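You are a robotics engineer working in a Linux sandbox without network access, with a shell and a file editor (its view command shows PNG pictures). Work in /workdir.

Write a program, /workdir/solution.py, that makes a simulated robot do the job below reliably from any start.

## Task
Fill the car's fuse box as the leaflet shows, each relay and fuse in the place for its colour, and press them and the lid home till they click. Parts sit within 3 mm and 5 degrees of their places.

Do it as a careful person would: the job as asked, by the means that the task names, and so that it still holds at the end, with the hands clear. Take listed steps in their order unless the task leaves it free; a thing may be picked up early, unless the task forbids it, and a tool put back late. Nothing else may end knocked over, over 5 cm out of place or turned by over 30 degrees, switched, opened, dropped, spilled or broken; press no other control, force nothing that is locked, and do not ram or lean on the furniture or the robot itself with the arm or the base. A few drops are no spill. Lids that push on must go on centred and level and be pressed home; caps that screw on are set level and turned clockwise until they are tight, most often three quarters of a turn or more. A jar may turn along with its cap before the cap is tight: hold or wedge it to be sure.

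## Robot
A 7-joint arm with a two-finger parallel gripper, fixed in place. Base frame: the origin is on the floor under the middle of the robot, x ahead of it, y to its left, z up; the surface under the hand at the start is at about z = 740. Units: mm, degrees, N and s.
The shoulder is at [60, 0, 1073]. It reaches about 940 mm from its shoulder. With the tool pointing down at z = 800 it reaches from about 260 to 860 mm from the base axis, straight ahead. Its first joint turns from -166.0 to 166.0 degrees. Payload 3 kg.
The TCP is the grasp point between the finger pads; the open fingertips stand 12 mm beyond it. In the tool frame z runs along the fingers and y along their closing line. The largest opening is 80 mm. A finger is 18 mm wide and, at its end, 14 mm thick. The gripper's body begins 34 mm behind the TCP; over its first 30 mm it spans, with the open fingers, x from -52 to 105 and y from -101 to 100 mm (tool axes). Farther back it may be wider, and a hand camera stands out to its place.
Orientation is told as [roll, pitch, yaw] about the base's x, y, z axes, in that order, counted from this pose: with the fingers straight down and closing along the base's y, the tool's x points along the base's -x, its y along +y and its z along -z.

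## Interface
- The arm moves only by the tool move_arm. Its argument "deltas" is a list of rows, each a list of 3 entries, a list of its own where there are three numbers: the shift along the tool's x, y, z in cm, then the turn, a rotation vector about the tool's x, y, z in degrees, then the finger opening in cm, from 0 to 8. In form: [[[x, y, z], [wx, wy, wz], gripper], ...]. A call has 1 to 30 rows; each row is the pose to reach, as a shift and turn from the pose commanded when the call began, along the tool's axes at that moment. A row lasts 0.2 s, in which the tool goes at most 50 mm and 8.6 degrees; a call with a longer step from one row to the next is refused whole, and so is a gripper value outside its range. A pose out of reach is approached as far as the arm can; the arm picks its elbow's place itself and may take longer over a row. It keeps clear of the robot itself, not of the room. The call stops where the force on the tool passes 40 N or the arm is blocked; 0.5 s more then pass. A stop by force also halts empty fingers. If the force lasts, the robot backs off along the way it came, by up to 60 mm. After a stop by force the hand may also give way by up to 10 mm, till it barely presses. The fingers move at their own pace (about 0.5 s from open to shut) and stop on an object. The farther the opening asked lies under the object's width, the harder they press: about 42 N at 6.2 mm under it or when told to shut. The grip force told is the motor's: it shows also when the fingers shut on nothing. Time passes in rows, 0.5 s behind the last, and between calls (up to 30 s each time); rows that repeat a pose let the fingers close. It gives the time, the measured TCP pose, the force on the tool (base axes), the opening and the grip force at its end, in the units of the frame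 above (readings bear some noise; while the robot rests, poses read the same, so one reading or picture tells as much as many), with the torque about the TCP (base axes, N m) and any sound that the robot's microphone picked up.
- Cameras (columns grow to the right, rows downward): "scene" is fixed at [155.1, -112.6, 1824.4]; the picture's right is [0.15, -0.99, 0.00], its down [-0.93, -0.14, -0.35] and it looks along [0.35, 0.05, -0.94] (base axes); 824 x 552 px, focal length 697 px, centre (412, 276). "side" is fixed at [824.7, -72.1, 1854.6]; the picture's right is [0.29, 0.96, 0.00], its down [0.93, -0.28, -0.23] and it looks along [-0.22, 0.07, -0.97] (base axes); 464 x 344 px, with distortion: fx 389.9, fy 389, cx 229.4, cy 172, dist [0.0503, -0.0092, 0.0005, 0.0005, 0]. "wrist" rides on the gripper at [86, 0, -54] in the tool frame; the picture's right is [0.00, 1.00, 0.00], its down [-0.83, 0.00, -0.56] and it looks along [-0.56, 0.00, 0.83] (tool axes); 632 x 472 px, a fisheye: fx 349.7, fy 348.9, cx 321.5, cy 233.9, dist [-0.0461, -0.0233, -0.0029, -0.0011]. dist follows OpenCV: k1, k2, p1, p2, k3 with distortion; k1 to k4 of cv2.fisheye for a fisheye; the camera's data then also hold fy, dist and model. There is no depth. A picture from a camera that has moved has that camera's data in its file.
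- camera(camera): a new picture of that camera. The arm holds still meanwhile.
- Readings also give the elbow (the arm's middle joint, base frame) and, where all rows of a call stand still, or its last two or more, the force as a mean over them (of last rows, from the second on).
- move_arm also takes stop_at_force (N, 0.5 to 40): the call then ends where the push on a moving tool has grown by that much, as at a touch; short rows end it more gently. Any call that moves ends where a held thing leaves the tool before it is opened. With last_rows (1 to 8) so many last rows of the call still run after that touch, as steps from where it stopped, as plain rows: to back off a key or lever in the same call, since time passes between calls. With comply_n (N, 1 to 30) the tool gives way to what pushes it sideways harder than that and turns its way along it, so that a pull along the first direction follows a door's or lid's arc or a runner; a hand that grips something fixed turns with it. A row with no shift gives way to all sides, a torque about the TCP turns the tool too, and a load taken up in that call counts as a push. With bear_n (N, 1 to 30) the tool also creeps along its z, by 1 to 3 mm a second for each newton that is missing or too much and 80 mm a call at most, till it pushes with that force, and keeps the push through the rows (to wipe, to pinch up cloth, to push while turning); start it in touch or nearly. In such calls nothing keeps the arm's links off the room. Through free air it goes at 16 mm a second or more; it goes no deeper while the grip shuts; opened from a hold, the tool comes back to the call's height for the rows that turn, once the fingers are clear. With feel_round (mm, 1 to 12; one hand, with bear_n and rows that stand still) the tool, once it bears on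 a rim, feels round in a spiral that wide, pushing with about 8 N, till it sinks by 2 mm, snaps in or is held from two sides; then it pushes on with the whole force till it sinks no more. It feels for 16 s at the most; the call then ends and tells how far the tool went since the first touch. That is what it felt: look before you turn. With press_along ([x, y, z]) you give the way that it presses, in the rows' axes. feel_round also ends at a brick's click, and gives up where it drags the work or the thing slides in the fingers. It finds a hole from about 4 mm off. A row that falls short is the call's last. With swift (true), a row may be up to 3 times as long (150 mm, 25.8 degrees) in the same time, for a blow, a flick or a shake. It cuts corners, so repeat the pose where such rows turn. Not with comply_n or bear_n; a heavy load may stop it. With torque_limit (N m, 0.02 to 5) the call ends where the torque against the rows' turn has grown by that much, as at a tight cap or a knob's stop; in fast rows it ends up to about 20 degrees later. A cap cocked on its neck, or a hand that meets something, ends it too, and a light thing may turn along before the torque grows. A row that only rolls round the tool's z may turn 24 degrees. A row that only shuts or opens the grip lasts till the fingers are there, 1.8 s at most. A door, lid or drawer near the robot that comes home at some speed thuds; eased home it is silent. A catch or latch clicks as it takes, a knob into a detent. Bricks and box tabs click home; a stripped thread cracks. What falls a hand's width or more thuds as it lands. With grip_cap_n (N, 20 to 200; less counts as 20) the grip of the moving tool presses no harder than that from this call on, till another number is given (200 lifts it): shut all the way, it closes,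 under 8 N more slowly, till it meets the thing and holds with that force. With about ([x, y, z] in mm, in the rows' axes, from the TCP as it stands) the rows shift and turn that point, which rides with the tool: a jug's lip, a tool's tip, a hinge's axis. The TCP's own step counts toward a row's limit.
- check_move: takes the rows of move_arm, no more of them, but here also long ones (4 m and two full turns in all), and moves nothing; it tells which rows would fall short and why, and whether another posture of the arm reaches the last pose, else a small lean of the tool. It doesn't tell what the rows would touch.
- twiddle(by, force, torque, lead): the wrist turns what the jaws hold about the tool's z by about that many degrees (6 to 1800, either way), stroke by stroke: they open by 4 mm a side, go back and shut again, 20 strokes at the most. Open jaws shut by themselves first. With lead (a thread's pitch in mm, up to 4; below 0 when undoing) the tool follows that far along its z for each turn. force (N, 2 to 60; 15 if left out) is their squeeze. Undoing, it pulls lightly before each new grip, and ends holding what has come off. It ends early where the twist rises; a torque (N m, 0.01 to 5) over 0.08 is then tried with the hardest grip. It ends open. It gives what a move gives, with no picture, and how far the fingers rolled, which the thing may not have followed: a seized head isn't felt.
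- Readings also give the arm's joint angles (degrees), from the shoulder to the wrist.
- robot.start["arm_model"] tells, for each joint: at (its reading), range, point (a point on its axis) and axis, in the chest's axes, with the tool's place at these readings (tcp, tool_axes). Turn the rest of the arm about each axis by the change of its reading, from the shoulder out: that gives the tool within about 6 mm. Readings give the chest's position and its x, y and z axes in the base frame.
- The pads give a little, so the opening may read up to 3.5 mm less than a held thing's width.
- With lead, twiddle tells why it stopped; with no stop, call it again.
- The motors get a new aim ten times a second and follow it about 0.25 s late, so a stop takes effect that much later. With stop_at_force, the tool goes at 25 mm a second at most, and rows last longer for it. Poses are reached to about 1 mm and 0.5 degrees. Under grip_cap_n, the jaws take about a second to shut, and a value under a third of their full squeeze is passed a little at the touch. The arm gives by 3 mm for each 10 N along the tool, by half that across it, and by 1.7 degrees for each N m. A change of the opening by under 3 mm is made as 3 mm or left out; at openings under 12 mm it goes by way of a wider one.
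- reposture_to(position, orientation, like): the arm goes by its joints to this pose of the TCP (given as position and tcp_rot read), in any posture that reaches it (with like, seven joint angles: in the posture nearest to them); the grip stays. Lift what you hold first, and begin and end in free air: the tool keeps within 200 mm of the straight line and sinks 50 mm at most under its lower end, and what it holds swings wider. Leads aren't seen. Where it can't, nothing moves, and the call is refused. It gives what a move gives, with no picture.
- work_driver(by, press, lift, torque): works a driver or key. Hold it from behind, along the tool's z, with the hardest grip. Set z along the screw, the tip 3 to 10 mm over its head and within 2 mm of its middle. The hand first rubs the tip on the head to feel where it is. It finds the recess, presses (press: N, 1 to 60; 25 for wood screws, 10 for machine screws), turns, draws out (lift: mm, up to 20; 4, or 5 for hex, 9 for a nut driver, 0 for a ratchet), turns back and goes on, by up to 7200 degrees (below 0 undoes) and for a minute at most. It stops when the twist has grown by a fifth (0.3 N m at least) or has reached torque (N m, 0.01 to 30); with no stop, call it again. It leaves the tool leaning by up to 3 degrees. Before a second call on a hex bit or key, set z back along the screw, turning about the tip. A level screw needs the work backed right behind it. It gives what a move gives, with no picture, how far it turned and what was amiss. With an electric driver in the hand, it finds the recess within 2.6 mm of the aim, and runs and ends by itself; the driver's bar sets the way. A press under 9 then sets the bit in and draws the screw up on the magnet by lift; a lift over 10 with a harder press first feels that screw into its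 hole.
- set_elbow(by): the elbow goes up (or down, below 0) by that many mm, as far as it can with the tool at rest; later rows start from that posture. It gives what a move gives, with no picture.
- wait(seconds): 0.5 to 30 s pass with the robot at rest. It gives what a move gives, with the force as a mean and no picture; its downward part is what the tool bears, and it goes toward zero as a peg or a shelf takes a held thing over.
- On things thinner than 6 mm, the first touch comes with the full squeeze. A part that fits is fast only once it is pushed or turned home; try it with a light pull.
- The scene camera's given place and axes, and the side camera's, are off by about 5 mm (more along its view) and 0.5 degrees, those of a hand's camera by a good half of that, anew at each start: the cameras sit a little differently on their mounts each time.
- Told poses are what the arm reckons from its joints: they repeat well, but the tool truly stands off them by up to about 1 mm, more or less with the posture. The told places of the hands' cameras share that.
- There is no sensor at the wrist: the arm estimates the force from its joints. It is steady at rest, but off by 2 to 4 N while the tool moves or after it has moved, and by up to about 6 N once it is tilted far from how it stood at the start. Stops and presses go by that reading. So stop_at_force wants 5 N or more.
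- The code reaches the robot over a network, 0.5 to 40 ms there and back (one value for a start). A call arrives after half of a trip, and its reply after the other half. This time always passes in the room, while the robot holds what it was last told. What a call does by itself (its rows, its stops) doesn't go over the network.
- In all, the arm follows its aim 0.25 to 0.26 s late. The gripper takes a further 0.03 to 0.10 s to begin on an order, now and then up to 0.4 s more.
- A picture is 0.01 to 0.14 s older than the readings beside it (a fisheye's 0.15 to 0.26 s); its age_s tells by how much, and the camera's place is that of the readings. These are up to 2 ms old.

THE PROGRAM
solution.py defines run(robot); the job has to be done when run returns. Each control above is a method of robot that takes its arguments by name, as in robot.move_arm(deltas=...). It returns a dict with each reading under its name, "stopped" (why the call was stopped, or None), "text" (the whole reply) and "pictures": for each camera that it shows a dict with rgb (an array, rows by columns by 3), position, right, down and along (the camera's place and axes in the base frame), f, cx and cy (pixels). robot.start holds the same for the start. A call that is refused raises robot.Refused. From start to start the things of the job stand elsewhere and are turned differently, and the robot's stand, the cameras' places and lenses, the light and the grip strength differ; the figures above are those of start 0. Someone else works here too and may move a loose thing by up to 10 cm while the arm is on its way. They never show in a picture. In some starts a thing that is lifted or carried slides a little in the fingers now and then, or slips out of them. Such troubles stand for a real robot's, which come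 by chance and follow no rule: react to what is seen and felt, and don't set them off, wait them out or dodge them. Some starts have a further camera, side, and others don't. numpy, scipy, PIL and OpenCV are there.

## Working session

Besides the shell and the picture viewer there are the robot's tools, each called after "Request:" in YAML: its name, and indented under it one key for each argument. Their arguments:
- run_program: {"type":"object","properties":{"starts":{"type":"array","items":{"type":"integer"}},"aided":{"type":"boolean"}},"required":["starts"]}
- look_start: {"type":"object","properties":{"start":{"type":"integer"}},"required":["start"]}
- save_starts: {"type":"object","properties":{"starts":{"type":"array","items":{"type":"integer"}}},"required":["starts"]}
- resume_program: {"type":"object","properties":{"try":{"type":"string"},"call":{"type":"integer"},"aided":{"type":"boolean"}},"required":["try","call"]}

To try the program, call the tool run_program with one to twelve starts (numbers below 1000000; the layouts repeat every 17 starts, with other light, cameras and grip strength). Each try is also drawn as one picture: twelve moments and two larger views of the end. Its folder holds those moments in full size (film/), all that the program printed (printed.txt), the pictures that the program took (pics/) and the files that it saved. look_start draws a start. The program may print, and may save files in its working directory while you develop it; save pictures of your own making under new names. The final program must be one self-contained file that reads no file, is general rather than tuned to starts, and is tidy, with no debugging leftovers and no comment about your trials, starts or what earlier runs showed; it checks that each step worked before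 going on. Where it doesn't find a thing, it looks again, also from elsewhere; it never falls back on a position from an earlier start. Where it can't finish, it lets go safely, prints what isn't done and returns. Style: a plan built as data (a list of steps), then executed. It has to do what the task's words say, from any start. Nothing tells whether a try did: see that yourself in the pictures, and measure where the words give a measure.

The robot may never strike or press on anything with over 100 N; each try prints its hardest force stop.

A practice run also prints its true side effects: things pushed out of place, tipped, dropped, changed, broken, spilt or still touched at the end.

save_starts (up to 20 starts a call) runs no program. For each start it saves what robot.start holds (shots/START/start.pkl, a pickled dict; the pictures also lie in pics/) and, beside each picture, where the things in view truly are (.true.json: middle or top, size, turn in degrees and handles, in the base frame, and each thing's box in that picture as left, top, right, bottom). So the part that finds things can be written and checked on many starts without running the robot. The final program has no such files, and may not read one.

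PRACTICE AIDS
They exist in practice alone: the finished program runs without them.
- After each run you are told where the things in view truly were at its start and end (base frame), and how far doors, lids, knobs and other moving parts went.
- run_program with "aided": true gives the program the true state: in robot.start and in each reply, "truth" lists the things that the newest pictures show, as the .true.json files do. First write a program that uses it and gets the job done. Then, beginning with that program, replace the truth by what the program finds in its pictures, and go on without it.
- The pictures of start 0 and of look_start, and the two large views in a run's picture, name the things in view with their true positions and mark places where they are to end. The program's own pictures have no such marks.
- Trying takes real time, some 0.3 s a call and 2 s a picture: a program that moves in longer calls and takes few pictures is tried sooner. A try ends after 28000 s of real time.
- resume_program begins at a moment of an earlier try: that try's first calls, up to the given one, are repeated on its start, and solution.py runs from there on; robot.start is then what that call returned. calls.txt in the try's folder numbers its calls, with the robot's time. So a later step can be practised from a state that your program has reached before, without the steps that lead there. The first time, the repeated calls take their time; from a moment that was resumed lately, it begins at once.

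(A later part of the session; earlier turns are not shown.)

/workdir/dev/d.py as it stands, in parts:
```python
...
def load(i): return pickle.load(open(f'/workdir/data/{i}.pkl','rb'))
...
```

```bash
cd /workdir; for s in 17 19 20 22; do echo "--- $s"; grep -n '!!!!!\|^elbow\|^box\|put down\|^drag' runs/021_start$s/log.txt | sed 's/  */ /g' | cut -c1-190 | head -24; done; grep -n -B14 -m1 'out of reach' runs/021_start17/log.txt | sed 's/  */ /g' | cut -c1-170
```

```text
--- 17
16:box -89.97 [0.71, 0.56]
28:elbow -88.38 [252.8, 128.2, 1303.9] [384.5 481.7 832.2] -15.65 [194.1, 171.2, 1316.9] [384.5 481.9 832. ] t: 82.7 position: [384.5, 481.9, 832.0] tcp_rot: [-0.1, 0.0, 89.9] wrist_force: [
34:elbow 58.14 [243.0, -69.0, 1334.0] [ 484.8 -331.1 841.3] 28.93 [226.0, -92.9, 1339.0] [ 485.2 -331.9 842. ] t: 104.7 position: [485.2, -331.9, 842.0] tcp_rot: [0.1, 0.1, -16.0] wrist_forc
74:!!!!! the white relay did not click [638.2 86.3 829.3] [-0.6 0.3 -1.2] -48.58
125:!!!!! the hand met something beside the blue relay [ 733.6 -133.1 774.3] [-1.6 -1.1 -2.3] 3.94
126:elbow 53.44 [325.0, 2.0, 1263.0] [ 736.4 -134. 870.1] 23.05 [319.8, -27.9, 1269.0] [ 736. -133.8 869.6] t: 320.0 position: [736.0, -133.8, 869.6] tcp_rot: [-0.3, 0.0, -95.8] wrist_force:
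128:elbow -64.73 [303.0, -119.0, 1257.0] [ 732.6 -131.5 836.1] -47.33 [306.8, -102.0, 1261.0] [ 732.7 -131.5 836.2] t: 327.7 position: [732.7, -131.5, 836.2] tcp_rot: [0.3, -9.6, 47.9] wrist
135:elbow -61.45 [235.9, 159.0, 1297.1] [384.8 415.7 852. ] -38.91 [217.2, 171.9, 1302.0] [385.1 415.8 851.8] t: 353.5 position: [385.1, 415.8, 851.8] tcp_rot: [1.6, 32.0, 91.0] wrist_force:
141:!!!!! the arm stopped on its way (out of reach) [415.9 387.2 871.6] [-1.4 -2.1 -3. ] -30.66
143:elbow -286.84 [339.2, -165.1, 1037.2] [413.5 377.1 859.3] -245.88 [365.0, -101.0, 1132.1] [413.1 377.7 859.6] t: 386.4 position: [413.1, 377.7, 859.6] tcp_rot: [-0.1, 73.8, -90.0] wrist_
149:elbow -247.01 [370.2, -76.0, 1144.1] [416.4 402.7 837.6] -230.09 [370.1, -55.1, 1159.0] [416.8 402.7 837.6] t: 398.6 position: [416.8, 402.7, 837.6] tcp_rot: [0.0, 66.1, -89.5] wrist_for
150:!!!!! the arm stopped on its way (out of reach) [432.2 391.1 839.1] [ 0.1 -0.8 -2.4] -222.32
151:elbow -219.98 [348.0, -54.0, 1215.9] [432.6 391.2 873.7] -217.01 [348.0, -50.1, 1218.1] [432.3 391.3 873.5] t: 402.0 position: [432.3, 391.3, 873.5] tcp_rot: [-0.9, 62.3, -97.6] wrist_fo
152:!!!!! the arm stopped on its way (out of reach) [446.7 381. 874.4] [-0.9 -1.2 -0.6] -204.95
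153:elbow -196.42 [316.9, -43.0, 1270.1] [446.7 381.2 908.5] -185.96 [314.1, -32.0, 1276.1] [446.9 381.1 908.7] t: 405.5 position: [446.9, 381.1, 908.7] tcp_rot: [-1.0, 58.7, -104.0] wrist_f
154:elbow 124.03 [275.7, 113.1, 1290.0] [638.2 16.8 854.5] 63.07 [273.1, 52.1, 1314.9] [637.8 16.5 855. ] t: 413.4 position: [637.8, 16.5, 855.0] tcp_rot: [-0.2, -23.9, 90.4] wrist_force: [-
157:elbow 63.08 [273.1, 52.1, 1314.9] [637.7 16.6 854.8] 30.6 [270.9, 19.8, 1321.1] [637.8 16.9 855. ] t: 415.6 position: [637.8, 16.9, 855.0] tcp_rot: [-0.1, -23.9, 90.4] wrist_force: [-0.8
172:elbow 70.85 [257.9, -74.1, 1322.1] [ 505.4 -375. 865.4] 51.89 [246.1, -88.9, 1326.8] [ 505.2 -375.1 865.3] t: 441.6 position: [505.2, -375.1, 865.3] tcp_rot: [0.3, -0.2, 94.4] wrist_forc
174:elbow 51.83 [246.1, -88.9, 1326.8] [ 505.5 -375. 865.3] 51.83 [246.1, -88.9, 1326.8] [ 505.5 -375. 865.3] t: 444.4 position: [505.5, -375.0, 865.3] tcp_rot: [0.2, -0.2, 94.4] wrist_force
175:elbow 112.97 [298.1, -54.2, 1289.8] [ 509.9 -382.3 834.5] 73.41 [274.1, -85.8, 1305.1] [ 509.6 -382.6 835.3] t: 449.0 position: [509.6, -382.6, 835.3] tcp_rot: [0.0, 0.0, -17.5] wrist_fo
181:elbow 75.67 [288.9, -96.2, 1285.0] [ 507.9 -383.1 796.1] 49.29 [273.0, -117.1, 1291.0] [ 508.3 -382.9 796. ] t: 463.4 position: [508.3, -382.9, 796.0] tcp_rot: [-0.1, -0.2, -17.6] wrist_
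182:elbow -59.96 [198.1, 87.0, 1355.9] [351.3 407. 856.9] -25.11 [169.9, 108.0, 1361.1] [351.1 407.1 856.4] t: 474.3 position: [351.1, 407.1, 856.4] tcp_rot: [16.1, -0.2, -89.6] wrist_force:
236:elbow -51.69 [345.0, 69.1, 1215.9] [694.8 279.9 782.9] -18.71 [333.0, 99.9, 1221.8] [695. 280.2 782.6] t: 603.3 position: [695.0, 280.2, 782.6] tcp_rot: [-0.1, -0.1, 177.9] wrist_force: 
239:elbow 50.42 [144.1, 176.0, 1335.0] [413.6 414.7 845.4] 50.44 [144.1, 176.0, 1335.0] [413.6 414.6 845.5] t: 622.7 position: [413.6, 414.6, 845.5] tcp_rot: [0.2, 0.6, 0.5] wrist_force: [-1
--- 19
4:elbow -68.58 [57.1, -70.0, 1391.9] [ 483.8 70.4 1029.8] -34.77 [50.1, -36.9, 1397.0] [ 484. 70.2 1030. ] t: 10.4 position: [484.0, 70.2, 1030.0] tcp_rot: [-0.2, -0.1, 9.4] wrist_force: [0.
17:box 41.23 [0.72, 0.56]
26:!!!!! the hand met something beside the lid [815.5 275.5 827. ] [-3. 2. 4.5] -10.17
33:!!!!! the hand met something beside the lid [817.3 270.7 827.3] [-0.1 0.7 2.6] 9.16
40:!!!!! the hand met something beside the lid [817. 270. 826.7] [-0.9 -0.8 5.1] -13.11
48:!!!!! the fingers missed the lid [821.9 259.8 811.7] [-1.4 -1.3 2.5] 35.56
63:box 41.25 [0.72, 0.56]
79:elbow -51.85 [300.1, -6.8, 1295.0] [689.9 121.2 864.7] -9.16 [292.0, 35.0, 1300.2] [690.5 120.9 865.1] t: 227.6 position: [690.5, 120.9, 865.1] tcp_rot: [-0.1, -0.2, 125.3] wrist_force: [
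96:elbow -78.97 [307.0, 102.9, 1260.9] [546.5 439.6 855.1] -60.19 [295.0, 117.2, 1267.2] [546.6 439.3 855. ] t: 284.7 position: [546.6, 439.3, 855.0] tcp_rot: [-0.2, -12.5, 161.4] wrist_forc
99:elbow -60.22 [295.0, 117.2, 1267.2] [546.6 439.4 855. ] -34.96 [279.0, 137.0, 1271.8] [546.2 439.7 855.1] t: 286.9 position: [546.2, 439.7, 855.1] tcp_rot: [-0.2, -12.5, 161.5] wrist_forc
114:elbow -51.1 [268.0, 110.1, 1299.8] [508.3 380.1 843.9] -5.02 [238.0, 145.0, 1304.8] [508.3 380.2 843.9] t: 316.7 position: [508.3, 380.2, 843.9] tcp_rot: [0.2, -10.7, -137.9] wrist_force
120:elbow 144.75 [217.9, 225.9, 1249.1] [598. 232.6 782.1] 51.62 [264.1, 144.1, 1284.1] [598.3 231.9 782. ] t: 332.9 position: [598.3, 231.9, 782.0] tcp_rot: [0.0, 0.1, -45.4] wrist_force: [
123:elbow 51.89 [260.0, 143.0, 1288.0] [597.3 232.1 787.7] 51.87 [260.0, 143.0, 1288.0] [597.4 232.2 787.8] t: 343.8 position: [597.4, 232.2, 787.8] tcp_rot: [0.1, -0.3, -45.8] wrist_force: 
135:elbow -88.87 [293.2, 97.9, 1280.2] [514. 443.3 854.5] -18.62 [245.9, 150.0, 1295.9] [513.5 443.1 854.6] t: 385.2 position: [513.5, 443.1, 854.6] tcp_rot: [-0.1, -5.8, 161.5] wrist_force:
195:elbow -52.12 [232.1, 162.9, 1297.9] [384.4 528.5 854.2] -51.88 [232.1, 162.9, 1297.9] [384.7 527.8 853.9] t: 540.2 position: [384.7, 527.8, 853.9] tcp_rot: [0.1, -12.5, 160.9] wrist_forc
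198:elbow -51.9 [232.1, 162.9, 1297.9] [384.7 527.9 853.9] -51.88 [232.1, 162.9, 1297.9] [384.7 527.8 853.9] t: 542.1 position: [384.7, 527.8, 853.9] tcp_rot: [0.1, -12.5, 160.9] wrist_force
215:elbow -51.08 [311.1, 147.9, 1222.1] [583.3 446.4 840.6] -28.13 [296.0, 165.2, 1226.9] [583.5 446.6 840.6] t: 572.7 position: [583.5, 446.6, 840.6] tcp_rot: [0.4, -11.2, -138.7] wrist_for
312:elbow -50.06 [205.0, 232.1, 1252.2] [320.5 663.1 888. ] -18.36 [175.0, 242.8, 1258.0] [319.7 663.3 888.4] t: 793.6 position: [319.7, 663.3, 888.4] tcp_rot: [0.0, -0.5, -136.9] wrist_forc
353:elbow -107.62 [344.1, 18.7, 1233.0] [665.3 291. 854.5] -43.5 [317.0, 76.9, 1259.0] [665.8 291. 854.6] t: 909.9 position: [665.8, 291.0, 854.6] tcp_rot: [-0.1, -6.4, -139.1] wrist_force: 
356:elbow -51.53 [304.9, 113.1, 1257.0] [609.9 394.7 846.7] -7.8 [280.0, 149.1, 1263.0] [609.9 394.8 847. ] t: 913.6 position: [609.9, 394.8, 847.0] tcp_rot: [0.4, -3.1, -139.1] wrist_force:
375:drag red fuse 3.4 [35. 0. 0.] [-135. 22. 8.] short 8.33
393:elbow -69.46 [243.1, 150.0, 1298.2] [381.9 525.2 856.5] -48.51 [226.0, 162.0, 1303.1] [381.9 524.9 856. ] t: 1032.5 position: [381.9, 524.9, 856.0] tcp_rot: [-0.3, -11.5, 161.7] wrist_fo
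400:!!!!! the red fuse has slid in the fingers [623. 407.3 831.5] [0.8 1.3 3.4] -43.95
418:elbow -50.62 [240.9, 222.8, 1228.8] [417.2 646.2 890.5] -19.0 [213.0, 238.2, 1235.9] [416.3 646.9 890.3] t: 1075.8 position: [416.3, 646.9, 890.3] tcp_rot: [-0.2, 0.2, -144.0] wrist_forc
--- 20
16:box -89.96 [0.69, 0.54]
32:elbow -91.98 [176.0, -233.1, 1269.8] [ 554.2 -458.3 890.8] -44.61 [208.0, -198.2, 1285.9] [ 554.3 -458.5 890.7] t: 95.9 position: [554.3, -458.5, 890.7] tcp_rot: [-0.2, 0.1, 91.6] wrist_f
42:elbow -58.51 [263.0, -81.1, 1316.1] [637.5 -62.9 841.7] -36.38 [266.0, -59.1, 1319.9] [638.4 -62.8 842.9] t: 120.6 position: [638.4, -62.8, 842.9] tcp_rot: [0.2, -0.3, 90.3] wrist_force: 
76:elbow 287.31 [155.9, 295.8, 1174.0] [ 379.3 -171.8 852.6] 72.31 [243.0, 86.7, 1329.0] [ 380.4 -172.4 852.7] t: 211.8 position: [380.4, -172.4, 852.7] tcp_rot: [-2.0, 83.7, 88.0] wrist_for
82:elbow 146.38 [255.9, 145.8, 1289.9] [ 380.7 -197.5 834. ] 67.69 [268.1, 67.0, 1316.1] [ 381. -197.6 833.9] t: 226.7 position: [381.0, -197.6, 833.9] tcp_rot: [1.4, 83.8, 92.6] wrist_force
85:elbow 137.18 [292.1, 96.1, 1282.0] [637.7 -98.7 844.6] 74.75 [283.1, 34.3, 1308.9] [637.3 -98.6 843.9] t: 233.9 position: [637.3, -98.6, 843.9] tcp_rot: [-0.7, -6.2, 90.7] wrist_force: [-
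107:!!!!! the black relay did not click [638.1 -98.3 830.5] [ 0.4 -0.6 -1.1] 154.89
108:elbow 152.65 [284.0, 113.1, 1282.0] [637.4 -98.3 866.1] 67.88 [271.0, 29.0, 1319.9] [637.7 -99.2 865.9] t: 272.5 position: [637.7, -99.2, 865.9] tcp_rot: [-0.7, -6.2, 90.6] wrist_force: 
109:elbow 67.0 [199.0, 53.9, 1363.0] [517.5 -38.4 856.2] 32.08 [196.0, 19.1, 1369.2] [517.9 -38.4 856.5] t: 275.4 position: [517.9, -38.4, 856.5] tcp_rot: [-0.7, -6.2, 120.6] wrist_force: [-
112:elbow 136.17 [292.0, 95.0, 1283.0] [637.8 -98.6 843.4] 73.9 [283.0, 33.1, 1309.1] [637.7 -99.2 843.6] t: 279.5 position: [637.7, -99.2, 843.6] tcp_rot: [-0.9, -6.5, 90.8] wrist_force: [0
134:!!!!! the black relay did not click [638. -97.9 831.6] [-0.6 -0.7 -0.3] 153.46
135:elbow 150.58 [284.9, 110.8, 1282.1] [637.8 -98.4 866.2] 65.79 [271.1, 27.0, 1320.0] [638.1 -98.3 865.8] t: 315.9 position: [638.1, -98.3, 865.8] tcp_rot: [-0.8, -6.5, 90.8] wrist_force: 
136:elbow 66.3 [200.1, 52.9, 1362.8] [518.1 -38.8 855.8] 31.41 [196.1, 18.1, 1369.2] [518.1 -39.3 856.9] t: 318.9 position: [518.1, -39.3, 856.9] tcp_rot: [-0.9, -6.3, 120.8] wrist_force: [-
139:elbow 134.16 [291.9, 92.8, 1282.9] [637.9 -99. 842.9] 73.99 [283.9, 33.0, 1309.0] [638.2 -99.4 843.7] t: 322.9 position: [638.2, -99.4, 843.7] tcp_rot: [-0.7, -6.4, 90.9] wrist_force: [-
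155:elbow 146.92 [291.9, 106.0, 1277.1] [636.1 -98.8 843.3] 88.59 [284.9, 48.0, 1304.8] [636.2 -98.7 843.3] t: 351.9 position: [636.2, -98.7, 843.3] tcp_rot: [-0.6, -6.1, 91.1] wrist_force: 
156:elbow 153.37 [344.2, 39.9, 1228.9] [ 666.7 -273.7 870.4] 129.81 [335.2, 18.0, 1249.1] [ 666.2 -274. 870.7] t: 354.6 position: [666.2, -274.0, 870.7] tcp_rot: [-0.2, 0.0, 90.0] wrist_forc
158:elbow 129.83 [335.2, 18.0, 1248.0] [ 666.3 -274.1 870.5] 129.83 [335.2, 18.0, 1248.0] [ 666.3 -274.1 870.6] t: 357.8 position: [666.3, -274.1, 870.6] tcp_rot: [-0.2, 0.0, 90.0] wrist_for
159:elbow 171.35 [357.9, 51.0, 1195.9] [ 666.7 -280.5 845.3] 141.16 [348.0, 22.2, 1225.9] [ 666.5 -280.8 844.7] t: 360.7 position: [666.5, -280.8, 844.7] tcp_rot: [-0.2, -0.1, 43.9] wrist_fo
166:elbow 175.27 [366.9, 51.7, 1170.9] [ 666. -279.4 804.8] 148.03 [359.9, 25.0, 1201.0] [ 666.4 -279.4 805.3] t: 375.8 position: [666.4, -279.4, 805.3] tcp_rot: [-0.2, 0.2, 44.0] wrist_forc
167:elbow 127.69 [193.0, 59.0, 1365.0] [ 350.4 -208.9 856. ] 24.05 [132.0, -25.0, 1391.0] [ 350.8 -209.9 857.1] t: 379.8 position: [350.8, -209.9, 857.1] tcp_rot: [1.6, -11.7, 89.9] wrist_fo
172:elbow 112.01 [110.8, 101.0, 1378.9] [ 350.4 -199.3 914.4] 57.14 [81.0, 54.9, 1394.1] [ 350. -199.2 913.6] t: 391.1 position: [350.0, -199.2, 913.6] tcp_rot: [-0.2, 0.1, 99.6] wrist_force
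174:elbow 57.12 [81.0, 54.9, 1394.1] [ 349.7 -199.6 913.6] 11.64 [56.0, 16.9, 1399.0] [ 349.7 -199.5 913.6] t: 394.6 position: [349.7, -199.5, 913.6] tcp_rot: [-0.2, 0.0, 99.6] wrist_force: 
204:!!!!! the blue relay did not click [ 637. -134.3 829.6] [-1.2 -1.4 -1.7] -46.63
229:drag black relay 2.22 [-70. 0. 0.] [135. 0. 0.] short 6.66
--- 22
16:box -44.97 [0.72, 0.57]
35:elbow 90.22 [292.1, 173.0, 1224.0] [723.9 223.1 835. ] 53.89 [305.0, 139.1, 1239.2] [723.7 223. 834.6] t: 110.8 position: [723.7, 223.0, 834.6] tcp_rot: [-0.1, 0.1, -56.5] wrist_force: [0
39:elbow 53.99 [305.0, 139.1, 1239.2] [723.7 223. 834.5] 29.4 [312.9, 116.0, 1244.1] [723.7 223.2 834.5] t: 114.1 position: [723.7, 223.2, 834.5] tcp_rot: [-0.1, 0.1, -56.5] wrist_force: [0.
40:elbow -61.79 [354.0, 33.9, 1212.2] [723.8 223.6 789.7] -37.5 [347.2, 57.0, 1218.1] [724.2 223.2 789.9] t: 121.1 position: [724.2, 223.2, 789.9] tcp_rot: [0.2, 0.0, 123.3] wrist_force: [0.
55:elbow -76.28 [173.1, 174.0, 1325.0] [168.9 562.7 855.6] -48.4 [146.0, 181.0, 1330.9] [168.9 562.6 855.6] t: 173.4 position: [168.9, 562.6, 855.6] tcp_rot: [0.0, -6.1, 134.5] wrist_force: 
90:elbow -90.91 [217.1, 186.9, 1290.0] [234. 597.6 853.5] -63.02 [191.0, 197.0, 1298.0] [233.8 597.5 853.9] t: 281.5 position: [233.8, 597.5, 853.9] tcp_rot: [-0.1, -11.4, 164.7] wrist_force
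93:elbow -62.94 [191.0, 197.0, 1298.0] [234. 597.5 853.9] -30.99 [160.9, 207.9, 1304.1] [233.9 597.6 853.8] t: 283.6 position: [233.9, 597.6, 853.8] tcp_rot: [-0.1, -11.4, 164.7] wrist_force
128:elbow -70.96 [194.1, 203.1, 1291.2] [218. 612.3 855.3] -47.53 [171.9, 210.9, 1296.0] [218.1 612.6 854.9] t: 372.1 position: [218.1, 612.6, 854.9] tcp_rot: [0.0, -11.5, 164.9] wrist_force
157:drag black relay 2.01 [-17.5 -30.31 0. ] [30. 0. 0.] short 6.47
179:elbow -56.9 [175.9, 119.9, 1354.0] [263.4 467.7 854.6] -56.87 [175.9, 119.9, 1354.0] [263.5 467.8 854.7] t: 505.6 position: [263.5, 467.8, 854.7] tcp_rot: [-0.1, -11.8, 134.9] wrist_forc
182:elbow -56.89 [175.9, 119.9, 1354.0] [263.5 467.8 854.7] -56.89 [175.9, 119.9, 1354.0] [263.5 467.8 854.7] t: 507.4 position: [263.5, 467.8, 854.7] tcp_rot: [-0.1, -11.8, 134.8] wrist_for
183:elbow -61.36 [267.1, 149.0, 1276.9] [464.7 508.6 840. ] -27.6 [242.1, 171.9, 1282.8] [464.2 508.5 840.2] t: 510.8 position: [464.2, 508.5, 840.2] tcp_rot: [0.7, -11.0, 135.2] wrist_force
238:drag blue fuse 3.03 [-82.27 -47.5 0. ] [105. -12. 0.] short 8.15
260:elbow -50.56 [220.1, 169.0, 1302.1] [351.6 542.8 841.2] -50.22 [220.1, 169.0, 1302.1] [352.4 542.5 841.2] t: 687.9 position: [352.4, 542.5, 841.2] tcp_rot: [0.5, -19.5, 134.9] wrist_forc
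275:elbow -52.26 [220.9, 167.0, 1303.0] [351.4 541.1 840.9] -52.36 [220.9, 167.0, 1303.0] [351.2 541.3 841. ] t: 714.2 position: [351.2, 541.3, 841.0] tcp_rot: [0.4, -19.4, 134.8] wrist_forc
317:!!!!! the orange fuse did not click [365.7 525.9 829.1] [ 1.4 -0.6 0.3] -23.76
371:elbow -79.09 [191.2, 238.0, 1253.1] [191.3 619.4 785.3] -53.93 [167.0, 245.0, 1260.1] [191.3 619.5 785.3] t: 920.9 position: [191.3, 619.5, 785.3] tcp_rot: [0.0, 0.2, -131.9] wrist_force
374:elbow -58.24 [171.0, 241.8, 1262.2] [191.2 619.2 790.3] -11.64 [125.8, 252.9, 1267.9] [191.4 619.2 790.1] t: 932.1 position: [191.4, 619.2, 790.1] tcp_rot: [-0.3, -0.3, -131.5] wrist_for
381:elbow -59.04 [72.0, 191.9, 1337.0] [161. 371.2 851.3] -59.08 [72.0, 191.9, 1337.0] [161.2 370.6 851.5] t: 955.7 position: [161.2, 370.6, 851.5] tcp_rot: [0.6, 84.3, -149.4] wrist_force: 
387:elbow -61.36 [86.0, 208.2, 1323.1] [181.7 383. 834.9] -61.5 [86.0, 209.0, 1323.1] [181.7 383. 834.7] t: 969.7 position: [181.7, 383.0, 834.7] tcp_rot: [-4.3, 83.8, -155.4] wrist_force: [
388:elbow -60.91 [182.0, 115.1, 1353.0] [274. 458.2 853.9] -17.22 [142.9, 134.9, 1358.0] [273.8 458.4 854.2] t: 975.0 position: [273.8, 458.4, 854.2] tcp_rot: [-0.3, -6.2, 134.9] wrist_force
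411:!!!!! there is no way to get at the yellow fuse [211.2 818.9 841.9] [-0.4 1. 1. ] -15.38
418:elbow -80.28 [192.0, 88.9, 1358.0] [190.7 389.1 849. ] -52.38 [167.9, 103.2, 1364.0] [190.7 389.3 849. ] t: 1044.5 position: [190.7, 389.3, 849.0] tcp_rot: [-0.8, -28.9, -165.2] wrist_fo
424:elbow -64.94 [77.9, 191.0, 1337.9] [159.8 369.9 852. ] -19.09 [33.2, 181.8, 1342.0] [160.2 370.3 851.8] t: 1064.4 position: [160.2, 370.3, 851.8] tcp_rot: [-1.0, 83.8, -151.2] wrist_forc
127-view 30 [ 735.9 -133.8 869.5] [-96. 0. -0.] t 320.7 elbow 23
128-elbow -64.73 [303.0, -119.0, 1257.0] [ 732.6 -131.5 836.1] -47.33 [306.8, -102.0, 1261.0] [ 732.7 -131.5 836.2] t: 327.7 position: [732.7, -131.5, 836.2] tcp_rot: [0.
129-view 31 [ 732.6 -131.5 836.1] [ 48. -10. 0.] t 328.4 elbow -47
130-check box 558 0.53 [-0.44 -0.06 0. ] 0.24
131-check relay stand 347 0.67 [ 0.2 -0.13 0. ] 0.09
132-measure blue relay 2 0.72 [ 735.67 -128.08 754.23] [ 0. -0.31 0.85] [-0.94 0. -0.34]
133-take blue relay 200.0 1.19 [-112. 20. 6.] short 0.0 off [-0.07 -0.32 0.4 ]
134- width 27.8 for 30.76 [-0.3 -1.1 -1.2]
135-elbow -61.45 [235.9, 159.0, 1297.1] [384.8 415.7 852. ] -38.91 [217.2, 171.9, 1302.0] [385.1 415.8 851.8] t: 353.5 position: [385.1, 415.8, 851.8] tcp_rot: [1.6, 32.0
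136-view 32 [385.2 415.8 851.7] [90. 32. 1.] t 354.2 elbow -39
137- held blue relay 0.69 [-0.06 0.59 7.55] [-0.78 0.59 0.48] [-0.11 -0.14 -0.94] 0.0
138-check lid 103 0.45 [-0.2 -0.4 0. ] 0.02
139-lay blue relay 0.32 [89. 32. 1.] short 0.0
140-view 33 [416.5 417.4 917.5] [84. 0. 0.] t 366.2 elbow -27
141:!!!!! the arm stopped on its way (out of reach) [415.9 387.2 871.6] [-1.4 -2.1 -3. ] -30.66
```

```bash
cd /workdir; python3 -c "
import pickle,glob
s=pickle.load(open(sorted(glob.glob('shots/*/start.pkl'))[0],'rb')); m=s['arm_model']
print(list(s.keys()))
print(m if not isinstance(m,dict) else '\n'.join(f'{k}: {v}' for k,v in m.items()))
"; head -c 600 runs/021_start17/calls.txt; echo; grep -n 'reach' runs/021_start17/calls.txt | head -5 | cut -c1-400; sed -n '236,262p' runs/021_start17/log.txt | sed 's/  */ /g' | cut -c1-150
```

```text
['stopped', 'text', 't', 'position', 'tcp_rot', 'wrist_force', 'wrist_torque', 'grip_width', 'grasp_force', 'joint angles', 'elbow', 'chest position', 'chest axes', 'pictures', 'arm_model']
at: [35.25, -16.54, -0.03, 142.97, 0.02, 53.68, 35.22]
range: [[-164.0, 164.0], [-99.0, 99.0], [-164.0, 164.0], [6.0, 174.0], [-164.0, 164.0], [-33.0, 179.0], [-209.0, 119.0]]
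point: [[60.0, 0.0, 0.0], [60.0, 0.0, 0.0], [-13.5, -51.9, 302.9], [51.2, -6.3, 326.4], [343.5, 200.2, 164.8], [343.5, 200.2, 164.8], [415.2, 250.8, 57.6]]
axis: [[0.0, 0.0, 1.0], [-0.5772, 0.8166, 0.0], [-0.2325, -0.1643, 0.9586], [-0.5768, 0.8169, 0.0001], [0.6572, 0.4642, -0.5938], [-0.5766, 0.817, 0.0005], [-0.0018, -0.0007, -1.0]]
slides: [False, False, False, False, False, False, False]
tcp: [415.1, 250.8, -42.4]
tool_axes: [[-1.0, 0.0001, 0.0018], [0.0001, 1.0, -0.0007], [-0.0018, -0.0007, -1.0]]
1 0.9 s move_arm
2 0.9 s camera
3 3.4 s move_arm
4 4.1 s move_arm
5 4.1 s camera
6 6.1 s move_arm
7 6.8 s move_arm
8 6.8 s camera
9 8.8 s move_arm
10 9.5 s move_arm
11 9.5 s camera
12 14.0 s move_arm
13 14.8 s move_arm
14 14.8 s camera
15 17.1 s move_arm
16 17.8 s move_arm
17 17.8 s camera
18 20.2 s move_arm
19 20.9 s move_arm
20 20.9 s camera
21 23.2 s move_arm
22 23.9 s move_arm
23 23.9 s camera
24 28.1 s move_arm
25 28.8 s move_arm
26 28.8 s camera
27 31.2 s move_arm
28 31.9 s move_arm
29 31.9 s camera
30 34.2 s move_arm
31 35.0 s move_arm
32 35.0 s camera
33 37.3 s move_arm
34 38.0 s move_
elbow -51.69 [345.0, 69.1, 1215.9] [694.8 279.9 782.9] -18.71 [333.0, 99.9, 1221.8] [695. 280.2 782.6] t: 603.3 position: [695.0, 280.2, 782.6] tcp_ro
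take blue fuse 20.0 1.48 [178. 0. 0.] short 0.0 off [ 0.6 -0.44 0.08]
 width 33.9 for 34.67 [-1.9 0.6 0.6]
elbow 50.42 [144.1, 176.0, 1335.0] [413.6 414.7 845.4] 50.44 [144.1, 176.0, 1335.0] [413.6 414.6 845.5] t: 622.7 position: [413.6, 414.6, 845.5] tcp_r
view 51 [413.6 414.6 845.5] [0. 1. 0.] t 623.4 elbow 50
 held blue fuse 0.81 [-1.14 -6.13 3.91] [-0.55 0.22 -0.06] [ 0.86 -0.08 -0.35] 0.0
check lid 193 0.6 [-0.16 0.26 0. ] -0.07
lay blue fuse 0.66 [-0. 1. 1.] short 0.0
view 52 [361.2 409.8 913.2] [9. 0. 0.] t 635.9 elbow 19
!!!!! the arm stopped on its way (out of reach) [341.4 380. 867.3] [-1.7 -1.8 -0.8] 140.76
elbow 79.57 [44.0, 124.9, 1373.9] [334.9 385.7 901.2] 56.76 [64.0, 113.9, 1379.0] [334.9 385.8 901.2] t: 651.0 position: [334.9, 385.8, 901.2] tcp_rot
view 53 [349.1 404.6 913.3] [-131. 0. 0.] t 656.5 elbow 3
view 54 [335.7 409.3 879.4] [ 90. 0. -12.] t 662.9 elbow 17
check lid 375 0.61 [-0.06 -0.08 0. ] 0.06
measure blue fuse 2 0.63 [355.25 409.39 792.69] [ 1.17 0.3 -4.26] [-1. 0. 0.]
!!!!! the arm stopped on its way (out of reach) [350. 402.3 861.8] [-2.3 -1.8 -3.1] 17.58
view 55 [348.9 406.1 908.7] [-151. 0. 0.] t 675.2 elbow 8
elbow -314.23 [332.0, -181.0, 1071.9] [352.8 375.8 862.6] -314.43 [331.1, -181.9, 1071.9] [352.8 375.6 862.5] t: 682.8 position: [352.8, 375.6, 862.5]
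view 56 [352.8 375.6 862.5] [-93. 66. 0.] t 683.5 elbow -315
check lid 380 0.59 [ 0.27 -0.5 0. ] 0.03
measure blue fuse 2 0.57 [355.89 409.32 792.93] [ 0.64 -0.07 0.24] [-1. 0. 0.]
take blue fuse 200.0 1.73 [-93. 66. 0.] short 15.97 off [-0.06 0.44 15.97]
!!!!! the hand met something beside the blue fuse [355.2 398.5 816.9] [-1.6 -1.2 -0.8] -307.14
elbow -313.09 [337.1, -169.9, 1041.0] [354.7 398.4 851.5] -311.31 [343.1, -161.9, 1056.0] [354.7 398.4 851.4] t: 693.6 position: [354.7, 398.4, 851.4]
elbow -226.25 [311.0, -38.9, 1279.0] [351.4 403.6 908.7] -58.96 [176.0, 60.0, 1372.0] [351.4 404.3 908.7] t: 698.2 position: [351.4, 404.3, 908.7] tcp
view 57 [351.4 404.2 908.7] [-131. 0. -0.] t 698.9 elbow -59
elbow -58.98 [176.0, 60.0, 1372.0] [351.4 404.2 908.6] -21.81 [146.0, 81.9, 1377.0] [351.4 404.2 908.7] t: 701.4 position: [351.4, 404.2, 908.7] tcp_r
```

```bash
cd /workdir; sed -n '83,155p' runs/021_start20/log.txt | grep -v '^elbow' | sed 's/  */ /g' | cut -c1-130; sed -n '19,50p' runs/021_start19/log.txt | sed 's/  */ /g' | cut -c1-130
```

```text
view 24 [517.2 -36.3 857. ] [120. -6. -0.] t 230.6 elbow 32
 held black relay 0.7 [-0.68 0.82 10.27] [-1.75 0.82 0.45] [-0.7 -0. 0.63] 0.0
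view 25 [637.5 -98.5 831.5] [91. -6. -1.] t 236.1 elbow 81
check box 317 0.59 [ 0.14 -0.23 0. ] -0.05
 box 0.62 [-0.04 -0.42 0.37] [-0.21 -0.35 -0.06]
 held black relay 0.64 [-0.69 0.52 10.13] [-0.01 -0.29 -0.14] [-0.07 -0.14 0.62] 0.0
insert black relay [91. -6. -1.] [637.91 -98.77 808.19]
 push [-0.51 -0.13 10.21] [ 0.4 -0.5 -0.8]
 push [-0.21 -0.33 7.61] [-0.1 -0.9 -0.4]
 push [-0.31 -0.23 4.91] [-0.4 -0.9 -0.6]
 push [ 0.79 -0.83 4.31] [-1. -0.7 4.2]
 push [ 0.79 -0.83 4.21] [-1.3 -0.7 8.9]
 push [ 0.79 -0.83 4.21] [-0.5 -0.9 15.3]
 push [ 0.79 -0.83 4.21] [-0.9 -0.2 19.9]
 push [ 0.79 -0.93 4.21] [-1.6 0.3 22.1]
 push [ 0.79 -0.73 4.21] [ 0.4 -0.1 17.4]
 push [ 0.89 -0.83 4.11] [-2. 0.9 24.5]
 push [ 0.79 -0.83 4.11] [-0.1 0.1 26. ]
 push [ 0.79 -0.83 4.11] [-0.7 0.5 28.5]
 push [ 0.79 -1.03 4.11] [ 0.8 -0.4 22.7]
 push [ 0.79 -1.13 4.11] [-1.4 0.5 30.1]
 push [ 0.79 -1.13 4.11] [-2.2 0.8 32.1]
 press [ 0.79 -1.13 4.11] [-2.2 0.8 32.1] 27.3 [] None
!!!!! the black relay did not click [638.1 -98.3 830.5] [ 0.4 -0.6 -1.1] 154.89
view 26 [517.8 -38.4 856.4] [121. -6. -1.] t 276.2 elbow 32
 held black relay 0.72 [-0.37 0.8 10.21] [ 0.31 -0.02 -0.05] [0.14 0.22 0.11] 0.0
view 27 [637.4 -98.9 831.3] [91. -7. -1.] t 281.0 elbow 76
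check box 316 0.59 [0.27 0.16 0. ] -0.06
 box 0.62 [-0.06 -0.38 0.42] [-0.17 -0.33 0.03]
 held black relay 0.62 [-0.4 0.53 9.62] [-0.02 -0.26 -0.6 ] [ 0.18 -0.01 -1.54] 0.0
insert black relay [91. -6. -1.] [638.1 -98.31 808.24]
 push [-0.1 1.21 9.46] [0. 1.8 0.3]
 push [ 0.3 -0.39 7.16] [ 0.7 -0.3 -0.3]
 push [0.4 0.11 4.56] [ 1. -0.3 0.1]
 push [0.6 0.01 4.16] [0.4 0. 3.5]
 push [0.8 0.01 4.16] [ 0.7 -0.4 8.5]
 push [ 0.8 -0.09 4.16] [-0.7 2.1 16.4]
 push [ 0.8 -0.19 4.06] [ 0.9 1.6 20. ]
 push [ 0.8 -0.29 4.06] [ 0.2 1.9 22.2]
 push [ 0.7 -0.49 4.16] [-0.3 -0.1 17.3]
 push [ 0.7 -0.49 4.16] [-1.6 2.6 24.5]
 push [ 0.6 -0.59 4.16] [ 0.6 1.5 25.8]
 push [ 0.6 -0.59 4.16] [ 0. 1.8 28.2]
 push [ 0.3 -1.29 4.16] [ 0.2 0.2 22.9]
 push [ 0.3 -1.29 4.06] [-2.3 1.1 30.2]
 push [ 0.3 -1.29 4.06] [-3. 1.5 32.4]
 press [ 0.3 -1.29 4.06] [-3. 1.5 32.4] 27.3 [] None
!!!!! the black relay did not click [638. -97.9 831.6] [-0.6 -0.7 -0.3] 153.46
view 28 [517.9 -39.1 856.7] [121. -6. -1.] t 319.6 elbow 31
 held black relay 0.73 [-0.2 0.77 9.95] [ 0.17 -0.03 -0.27] [ 0.08 -0.05 0.2 ] 0.0
view 29 [637.8 -98.1 830.7] [91. -6. -1.] t 327.4 elbow 97
check box 318 0.59 [-0.28 -0.37 0. ] -0.01
 box 0.62 [-0.02 -0.48 0.35] [-0.16 -0.37 -0.01]
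 held black relay 0.6 [-0.53 0.56 10.37] [-0.33 -0.21 0.42] [-0.05 -0.4 -0.07] 0.0
insert black relay [91. -6. -1.] [637.87 -98.55 807.92]
 push [-0.47 0.75 9.98] [0.3 1.9 0.9]
 push [-0.57 0.75 9.48] [0.9 3.1 3.6]
 push [-0.67 0.45 7.58] [0.4 3.5 5.6]
 push [-0.47 0.65 6.18] [0. 3.6 7.4]
 push [-0.57 0.95 5.48] [ 0.5 4. 12.2]
 push [-0.57 0.85 3.98] [-0.7 4. 15.5]
 push [-0.87 0.85 3.58] [ 1.5 4.9 19. ]
 push [-1.57 0.85 -0.22] [ 0.8 2.6 13.5]
 press [-1.57 0.85 -0.22] [ 0.8 2.6 13.5] 27.3 ['snap'] None
===== press the blue relay home
search [('white relay', array([694., 116., 750.]), 0.67), ('black relay', array([597., 233., 750.]), 0.66), ('blue relay', array([
view 11 [747.8 257.1 965.4] [ 15. -15. 0.] t 58.2 elbow 19
view 12 [814.2 277.9 886.2] [132. 8. -0.] t 64.1 elbow -11
check relay stand 536 0.54 [-0.46 -0.26 0. ] 0.04
check lid 448 0.53 [-0.47 -0.04 0. ] -0.09
lid 0.55 [815.99 275.42 748.26] [ 0. -0. 1.]
take lid 200.0 0.52 [132. 8. -0.] short 15.6 off [-0.47 0.23 15.6 ]
!!!!! the hand met something beside the lid [815.5 275.5 827. ] [-3. 2. 4.5] -10.17
view 13 [797.7 294.2 921.4] [135. 15. 0.] t 74.5 elbow -10
view 14 [807.8 285.2 884.8] [133. 32. 0.] t 77.6 elbow 7
check relay stand 610 0.56 [ 0.06 -0.3 0. ] -0.02
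check lid 299 0.12 [ 1.37 -3.38 0. ] -0.83
lid 0.15 [818.15 272.08 746.47] [-0.01 -0.02 1. ]
take lid 200.0 1.03 [132. 32. -1.] short 15.9 off [ 0.39 -0.92 15.9 ]
!!!!! the hand met something beside the lid [817.3 270.7 827.3] [-0.1 0.7 2.6] 9.16
view 15 [797.5 291.1 919.8] [135. 15. -0.] t 91.5 elbow -11
view 16 [803.2 284.5 883.5] [132. 1. -1.] t 94.8 elbow -17
check relay stand 625 0.57 [-0.03 0.06 0. ] -0.03
check lid 331 0.13 [ 0.21 -0.92 0. ] -0.23
lid 0.14 [819.27 270.86 747.72] [-0. -0.03 1. ]
take lid 200.0 1.19 [131. 0. -2.] short 17.01 off [-0.68 0.32 17.01]
!!!!! the hand met something beside the lid [817. 270. 826.7] [-0.9 -0.8 5.1] -13.11
view 17 [800.2 287.9 920.8] [135. 15. -0.] t 108.3 elbow -11
view 18 [826.6 257.3 885.3] [131. 8. -2.] t 112.8 elbow -12
check relay stand 631 0.58 [0.12 0.22 0. ] -0.01
check lid 346 0.13 [-1.38 -1.99 0. ] -0.95
lid 0.25 [816.01 266.81 747.74] [ 0. -0.02 1. ]
take lid 200.0 1.31 [-48. -16. 1.] short 0.0 off [ 0.75 0.66 -0.12]
 width 0.0 for 13.7 [-1.4 -1.2 2.7]
!!!!! the fingers missed the lid [821.9 259.8 811.7] [-1.4 -1.3 2.5] 35.56
view 19 [ 485.3 71.6 1029.9] [10. 0. 0.] t 137.9 elbow -33
view 20 [ 402.1 262.2 1031. ] [37. 0. 0.] t 140.7 elbow -9
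```

```bash
cd /workdir; cat > dev/presses.py <<'E'
import re,sys,glob,numpy as np
num=lambda s:[float(x) for x in re.findall(r'-?\d+\.?\d*',s)]
for f in [f for a in sys.argv[1].split(',') for f in sorted(glob.glob(f'/workdir/runs/{a}/log.txt'))]:
    cur=None
    for l in open(f):
        if l.startswith('box '): yaw=np.radians(num(l)[0]); R=np.array([[np.cos(yaw),np.sin(yaw)],[-np.sin(yaw),np.cos(yaw)]])
        if l.startswith('  held'): held=num(l)
        if l.startswith('insert'): cur=[' '.join(l.split()[1:3]),num(l)[:3],[]]
        elif l.startswith('close'): cur=['lid x',[0,0,0],[]]
        elif l.startswith('    push') and cur: cur[2].append(num(l))
        elif l.startswith('  press') and cur:
            p=np.array(cur[2]); ok='snap' in l or 'click' in l
            if sys.argv[2] in cur[0] and len(p):
                k=np.argmin(abs(p[:,2]-4.5)); print(f.split('/')[3][-2:],cur[0][:5],'OK' if ok else 'XX',f'p{cur[1][1]:.0f} hy{held[2]:.1f}','at4',(R@p[k,:2]).round(1),'end',(R@p[-1,:2]).round(1),' '.join(f'{r[2]:.1f}/{r[5]:.0f}' for r in p[:11] if r[5]>3 or r[2]<5))
            cur=None
E
python3 dev/presses.py '021_*' relay | sed 's/  */ /g'; grep -h 'check lid' runs/02*/log.txt | awk '{printf "%s ",$4}' | tr ' ' '\n' | sort -n | awk '{a[NR]=$1} END{for(i=1;i<=14;i++)printf "%s ",a[i]; print "... n",NR,"median",a[int(NR/2)]}'
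```

```text
17 white XX p-6 hy0.4 at4 [-0.8 -0.1] end [-0.7 -0.3] 5.2/5 5.1/9 5.0/15 4.9/19 4.7/21 4.7/17 4.7/21 4.5/25
17 white OK p-6 hy0.0 at4 [0.2 0.5] end [-0.3 -0.5] 4.8/3 4.7/7 4.7/11 4.5/17 4.4/21 4.0/17 3.8/19 3.5/26
17 black OK p-1 hy0.5 at4 [-0.8 -0.2] end [-1. -0.7] 9.1/5 7.4/7 6.2/9 5.1/12 4.5/14 1.2/12 0.1/13
17 blue OK p-25 hy0.3 at4 [ 0.4 -0.7] end [ 0.2 -0.7] 9.3/5 7.7/8 6.9/9 5.9/11 5.1/15 1.6/11
17 black OK p-6 hy0.5 at4 [-0.6 -0. ] end [-0.6 0.1] 7.0/3 6.2/8 5.0/13 4.5/15 1.7/11
17 green OK p-0 hy0.4 at4 [-0.4 0.1] end [-0.4 -0.3] 8.1/4 6.3/7 5.3/11 5.0/14 2.2/11 0.7/14
19 white OK p-11 hy-0.0 at4 [-1.3 -0.5] end [-1.2 -0.7] 10.3/5 9.3/8 7.1/8 6.9/13 5.6/14 4.5/15 1.2/15
19 black OK p-6 hy-0.4 at4 [-1.4 -0.2] end [-1.6 -0.6] 10.1/4 8.3/6 7.5/8 5.8/9 5.1/12 4.7/16 4.4/21 4.2/23 4.1/19 4.1/23 -0.2/19
19 blue OK p-0 hy-0.1 at4 [-0.4 -0.2] end [-0.6 -0.3] 10.6/6 8.3/6 8.2/9 6.8/11 6.0/14 3.0/14
19 black OK p-11 hy0.1 at4 [-0.7 -0.4] end [-0.7 -0.3] 10.2/4 8.8/7 7.0/8 6.2/10 5.4/13 5.0/17 4.8/20 4.4/21 0.8/19
19 green OK p-0 hy-0.1 at4 [-0. -0.3] end [-0.1 -0.1] 9.7/3 9.6/6 8.0/8 6.3/10 5.8/12 4.6/15 4.1/17 4.0/20 3.8/24 0.0/19
20 white OK p-0 hy0.4 at4 [-0.4 0.1] end [-0.4 -0.7] 7.6/5 5.3/6 5.2/10 5.1/14 5.0/20 5.0/22 4.9/24 5.0/20 4.9/24
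20 black XX p-6 hy0.5 at4 [0.8 0.8] end [1.1 0.8] 4.9/-1 4.3/4 4.2/9 4.2/15 4.2/20 4.2/22 4.2/17 4.1/24 4.1/26
20 black XX p-6 hy0.5 at4 [-0.1 0.4] end [1.3 0.3] 4.6/0 4.2/4 4.2/8 4.2/16 4.1/20 4.1/22 4.2/17 4.2/24 4.2/26
20 black OK p-6 hy0.6 at4 [-0.9 -0.6] end [-0.9 -1.6] 9.5/4 7.6/6 6.2/7 5.5/12 4.0/16 3.6/19 -0.2/14
20 blue XX p-7 hy0.3 at4 [0.5 0.3] end [1.6 0.2] 6.5/3 4.7/6 4.7/10 4.6/14 4.6/18 4.5/22 4.5/26 4.6/22 4.6/25
20 blue OK p-6 hy0.7 at4 [-0.6 0.6] end [-0.7 -0.2] 7.7/5 6.0/5 5.6/9 4.1/11 3.6/14 3.5/17 0.2/13
20 black XX p-6 hy0.4 at4 [0.4 0.5] end [0.3 0.4] 5.0/4 4.9/10 4.8/14 4.7/20 4.6/21 4.6/23 4.6/20 4.5/23
20 black OK p-6 hy0.3 at4 [-0.3 -0.6] end [-0.2 -0.8] 8.9/4 7.9/6 6.7/8 5.2/11 4.7/13 4.5/18 4.4/22 4.2/24
20 green OK p1 hy0.7 at4 [-0.6 -0.3] end [-0.4 -0.5] 8.3/3 7.6/6 6.1/7 5.3/10 4.5/12 3.7/16 0.2/13
22 white OK p-6 hy1.1 at4 [-0.4 -0.2] end [-0.5 -0.7] 8.7/6 7.9/7 6.6/10 5.5/14 5.0/16 4.4/20 0.6/13
22 black OK p-12 hy1.3 at4 [-0.5 -0.1] end [-0.5 -0.4] 10.2/6 8.7/8 7.6/9 6.7/10 5.3/13 4.9/16 4.4/18 0.3/14
22 blue OK p-12 hy1.2 at4 [-0.3 -0.1] end [-0.6 -0.7] 10.1/3 9.4/5 7.8/6 6.2/8 5.7/10 5.2/14 5.0/18 4.8/22 4.5/25 4.5/21 4.2/25
22 black OK p-11 hy1.6 at4 [-0.6 -0.5] end [-0.2 -0.7] 10.6/3 9.4/7 7.1/6 6.4/9 5.5/12 5.1/16 5.0/20 4.8/22 4.5/27 4.2/22 4.1/25
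22 green OK p0 hy1.3 at4 [-0.1 0.2] end [ 0.1 -0.7] 8.7/3 7.1/7 5.8/8 5.2/12 4.5/15 4.3/19 4.2/23 4.1/25 4.0/21 4.0/25
0.12 0.13 0.13 0.13 0.17 0.34 0.39 0.39 0.4 0.42 0.43 0.43 0.43 0.45 ... n 186 median 0.58
```

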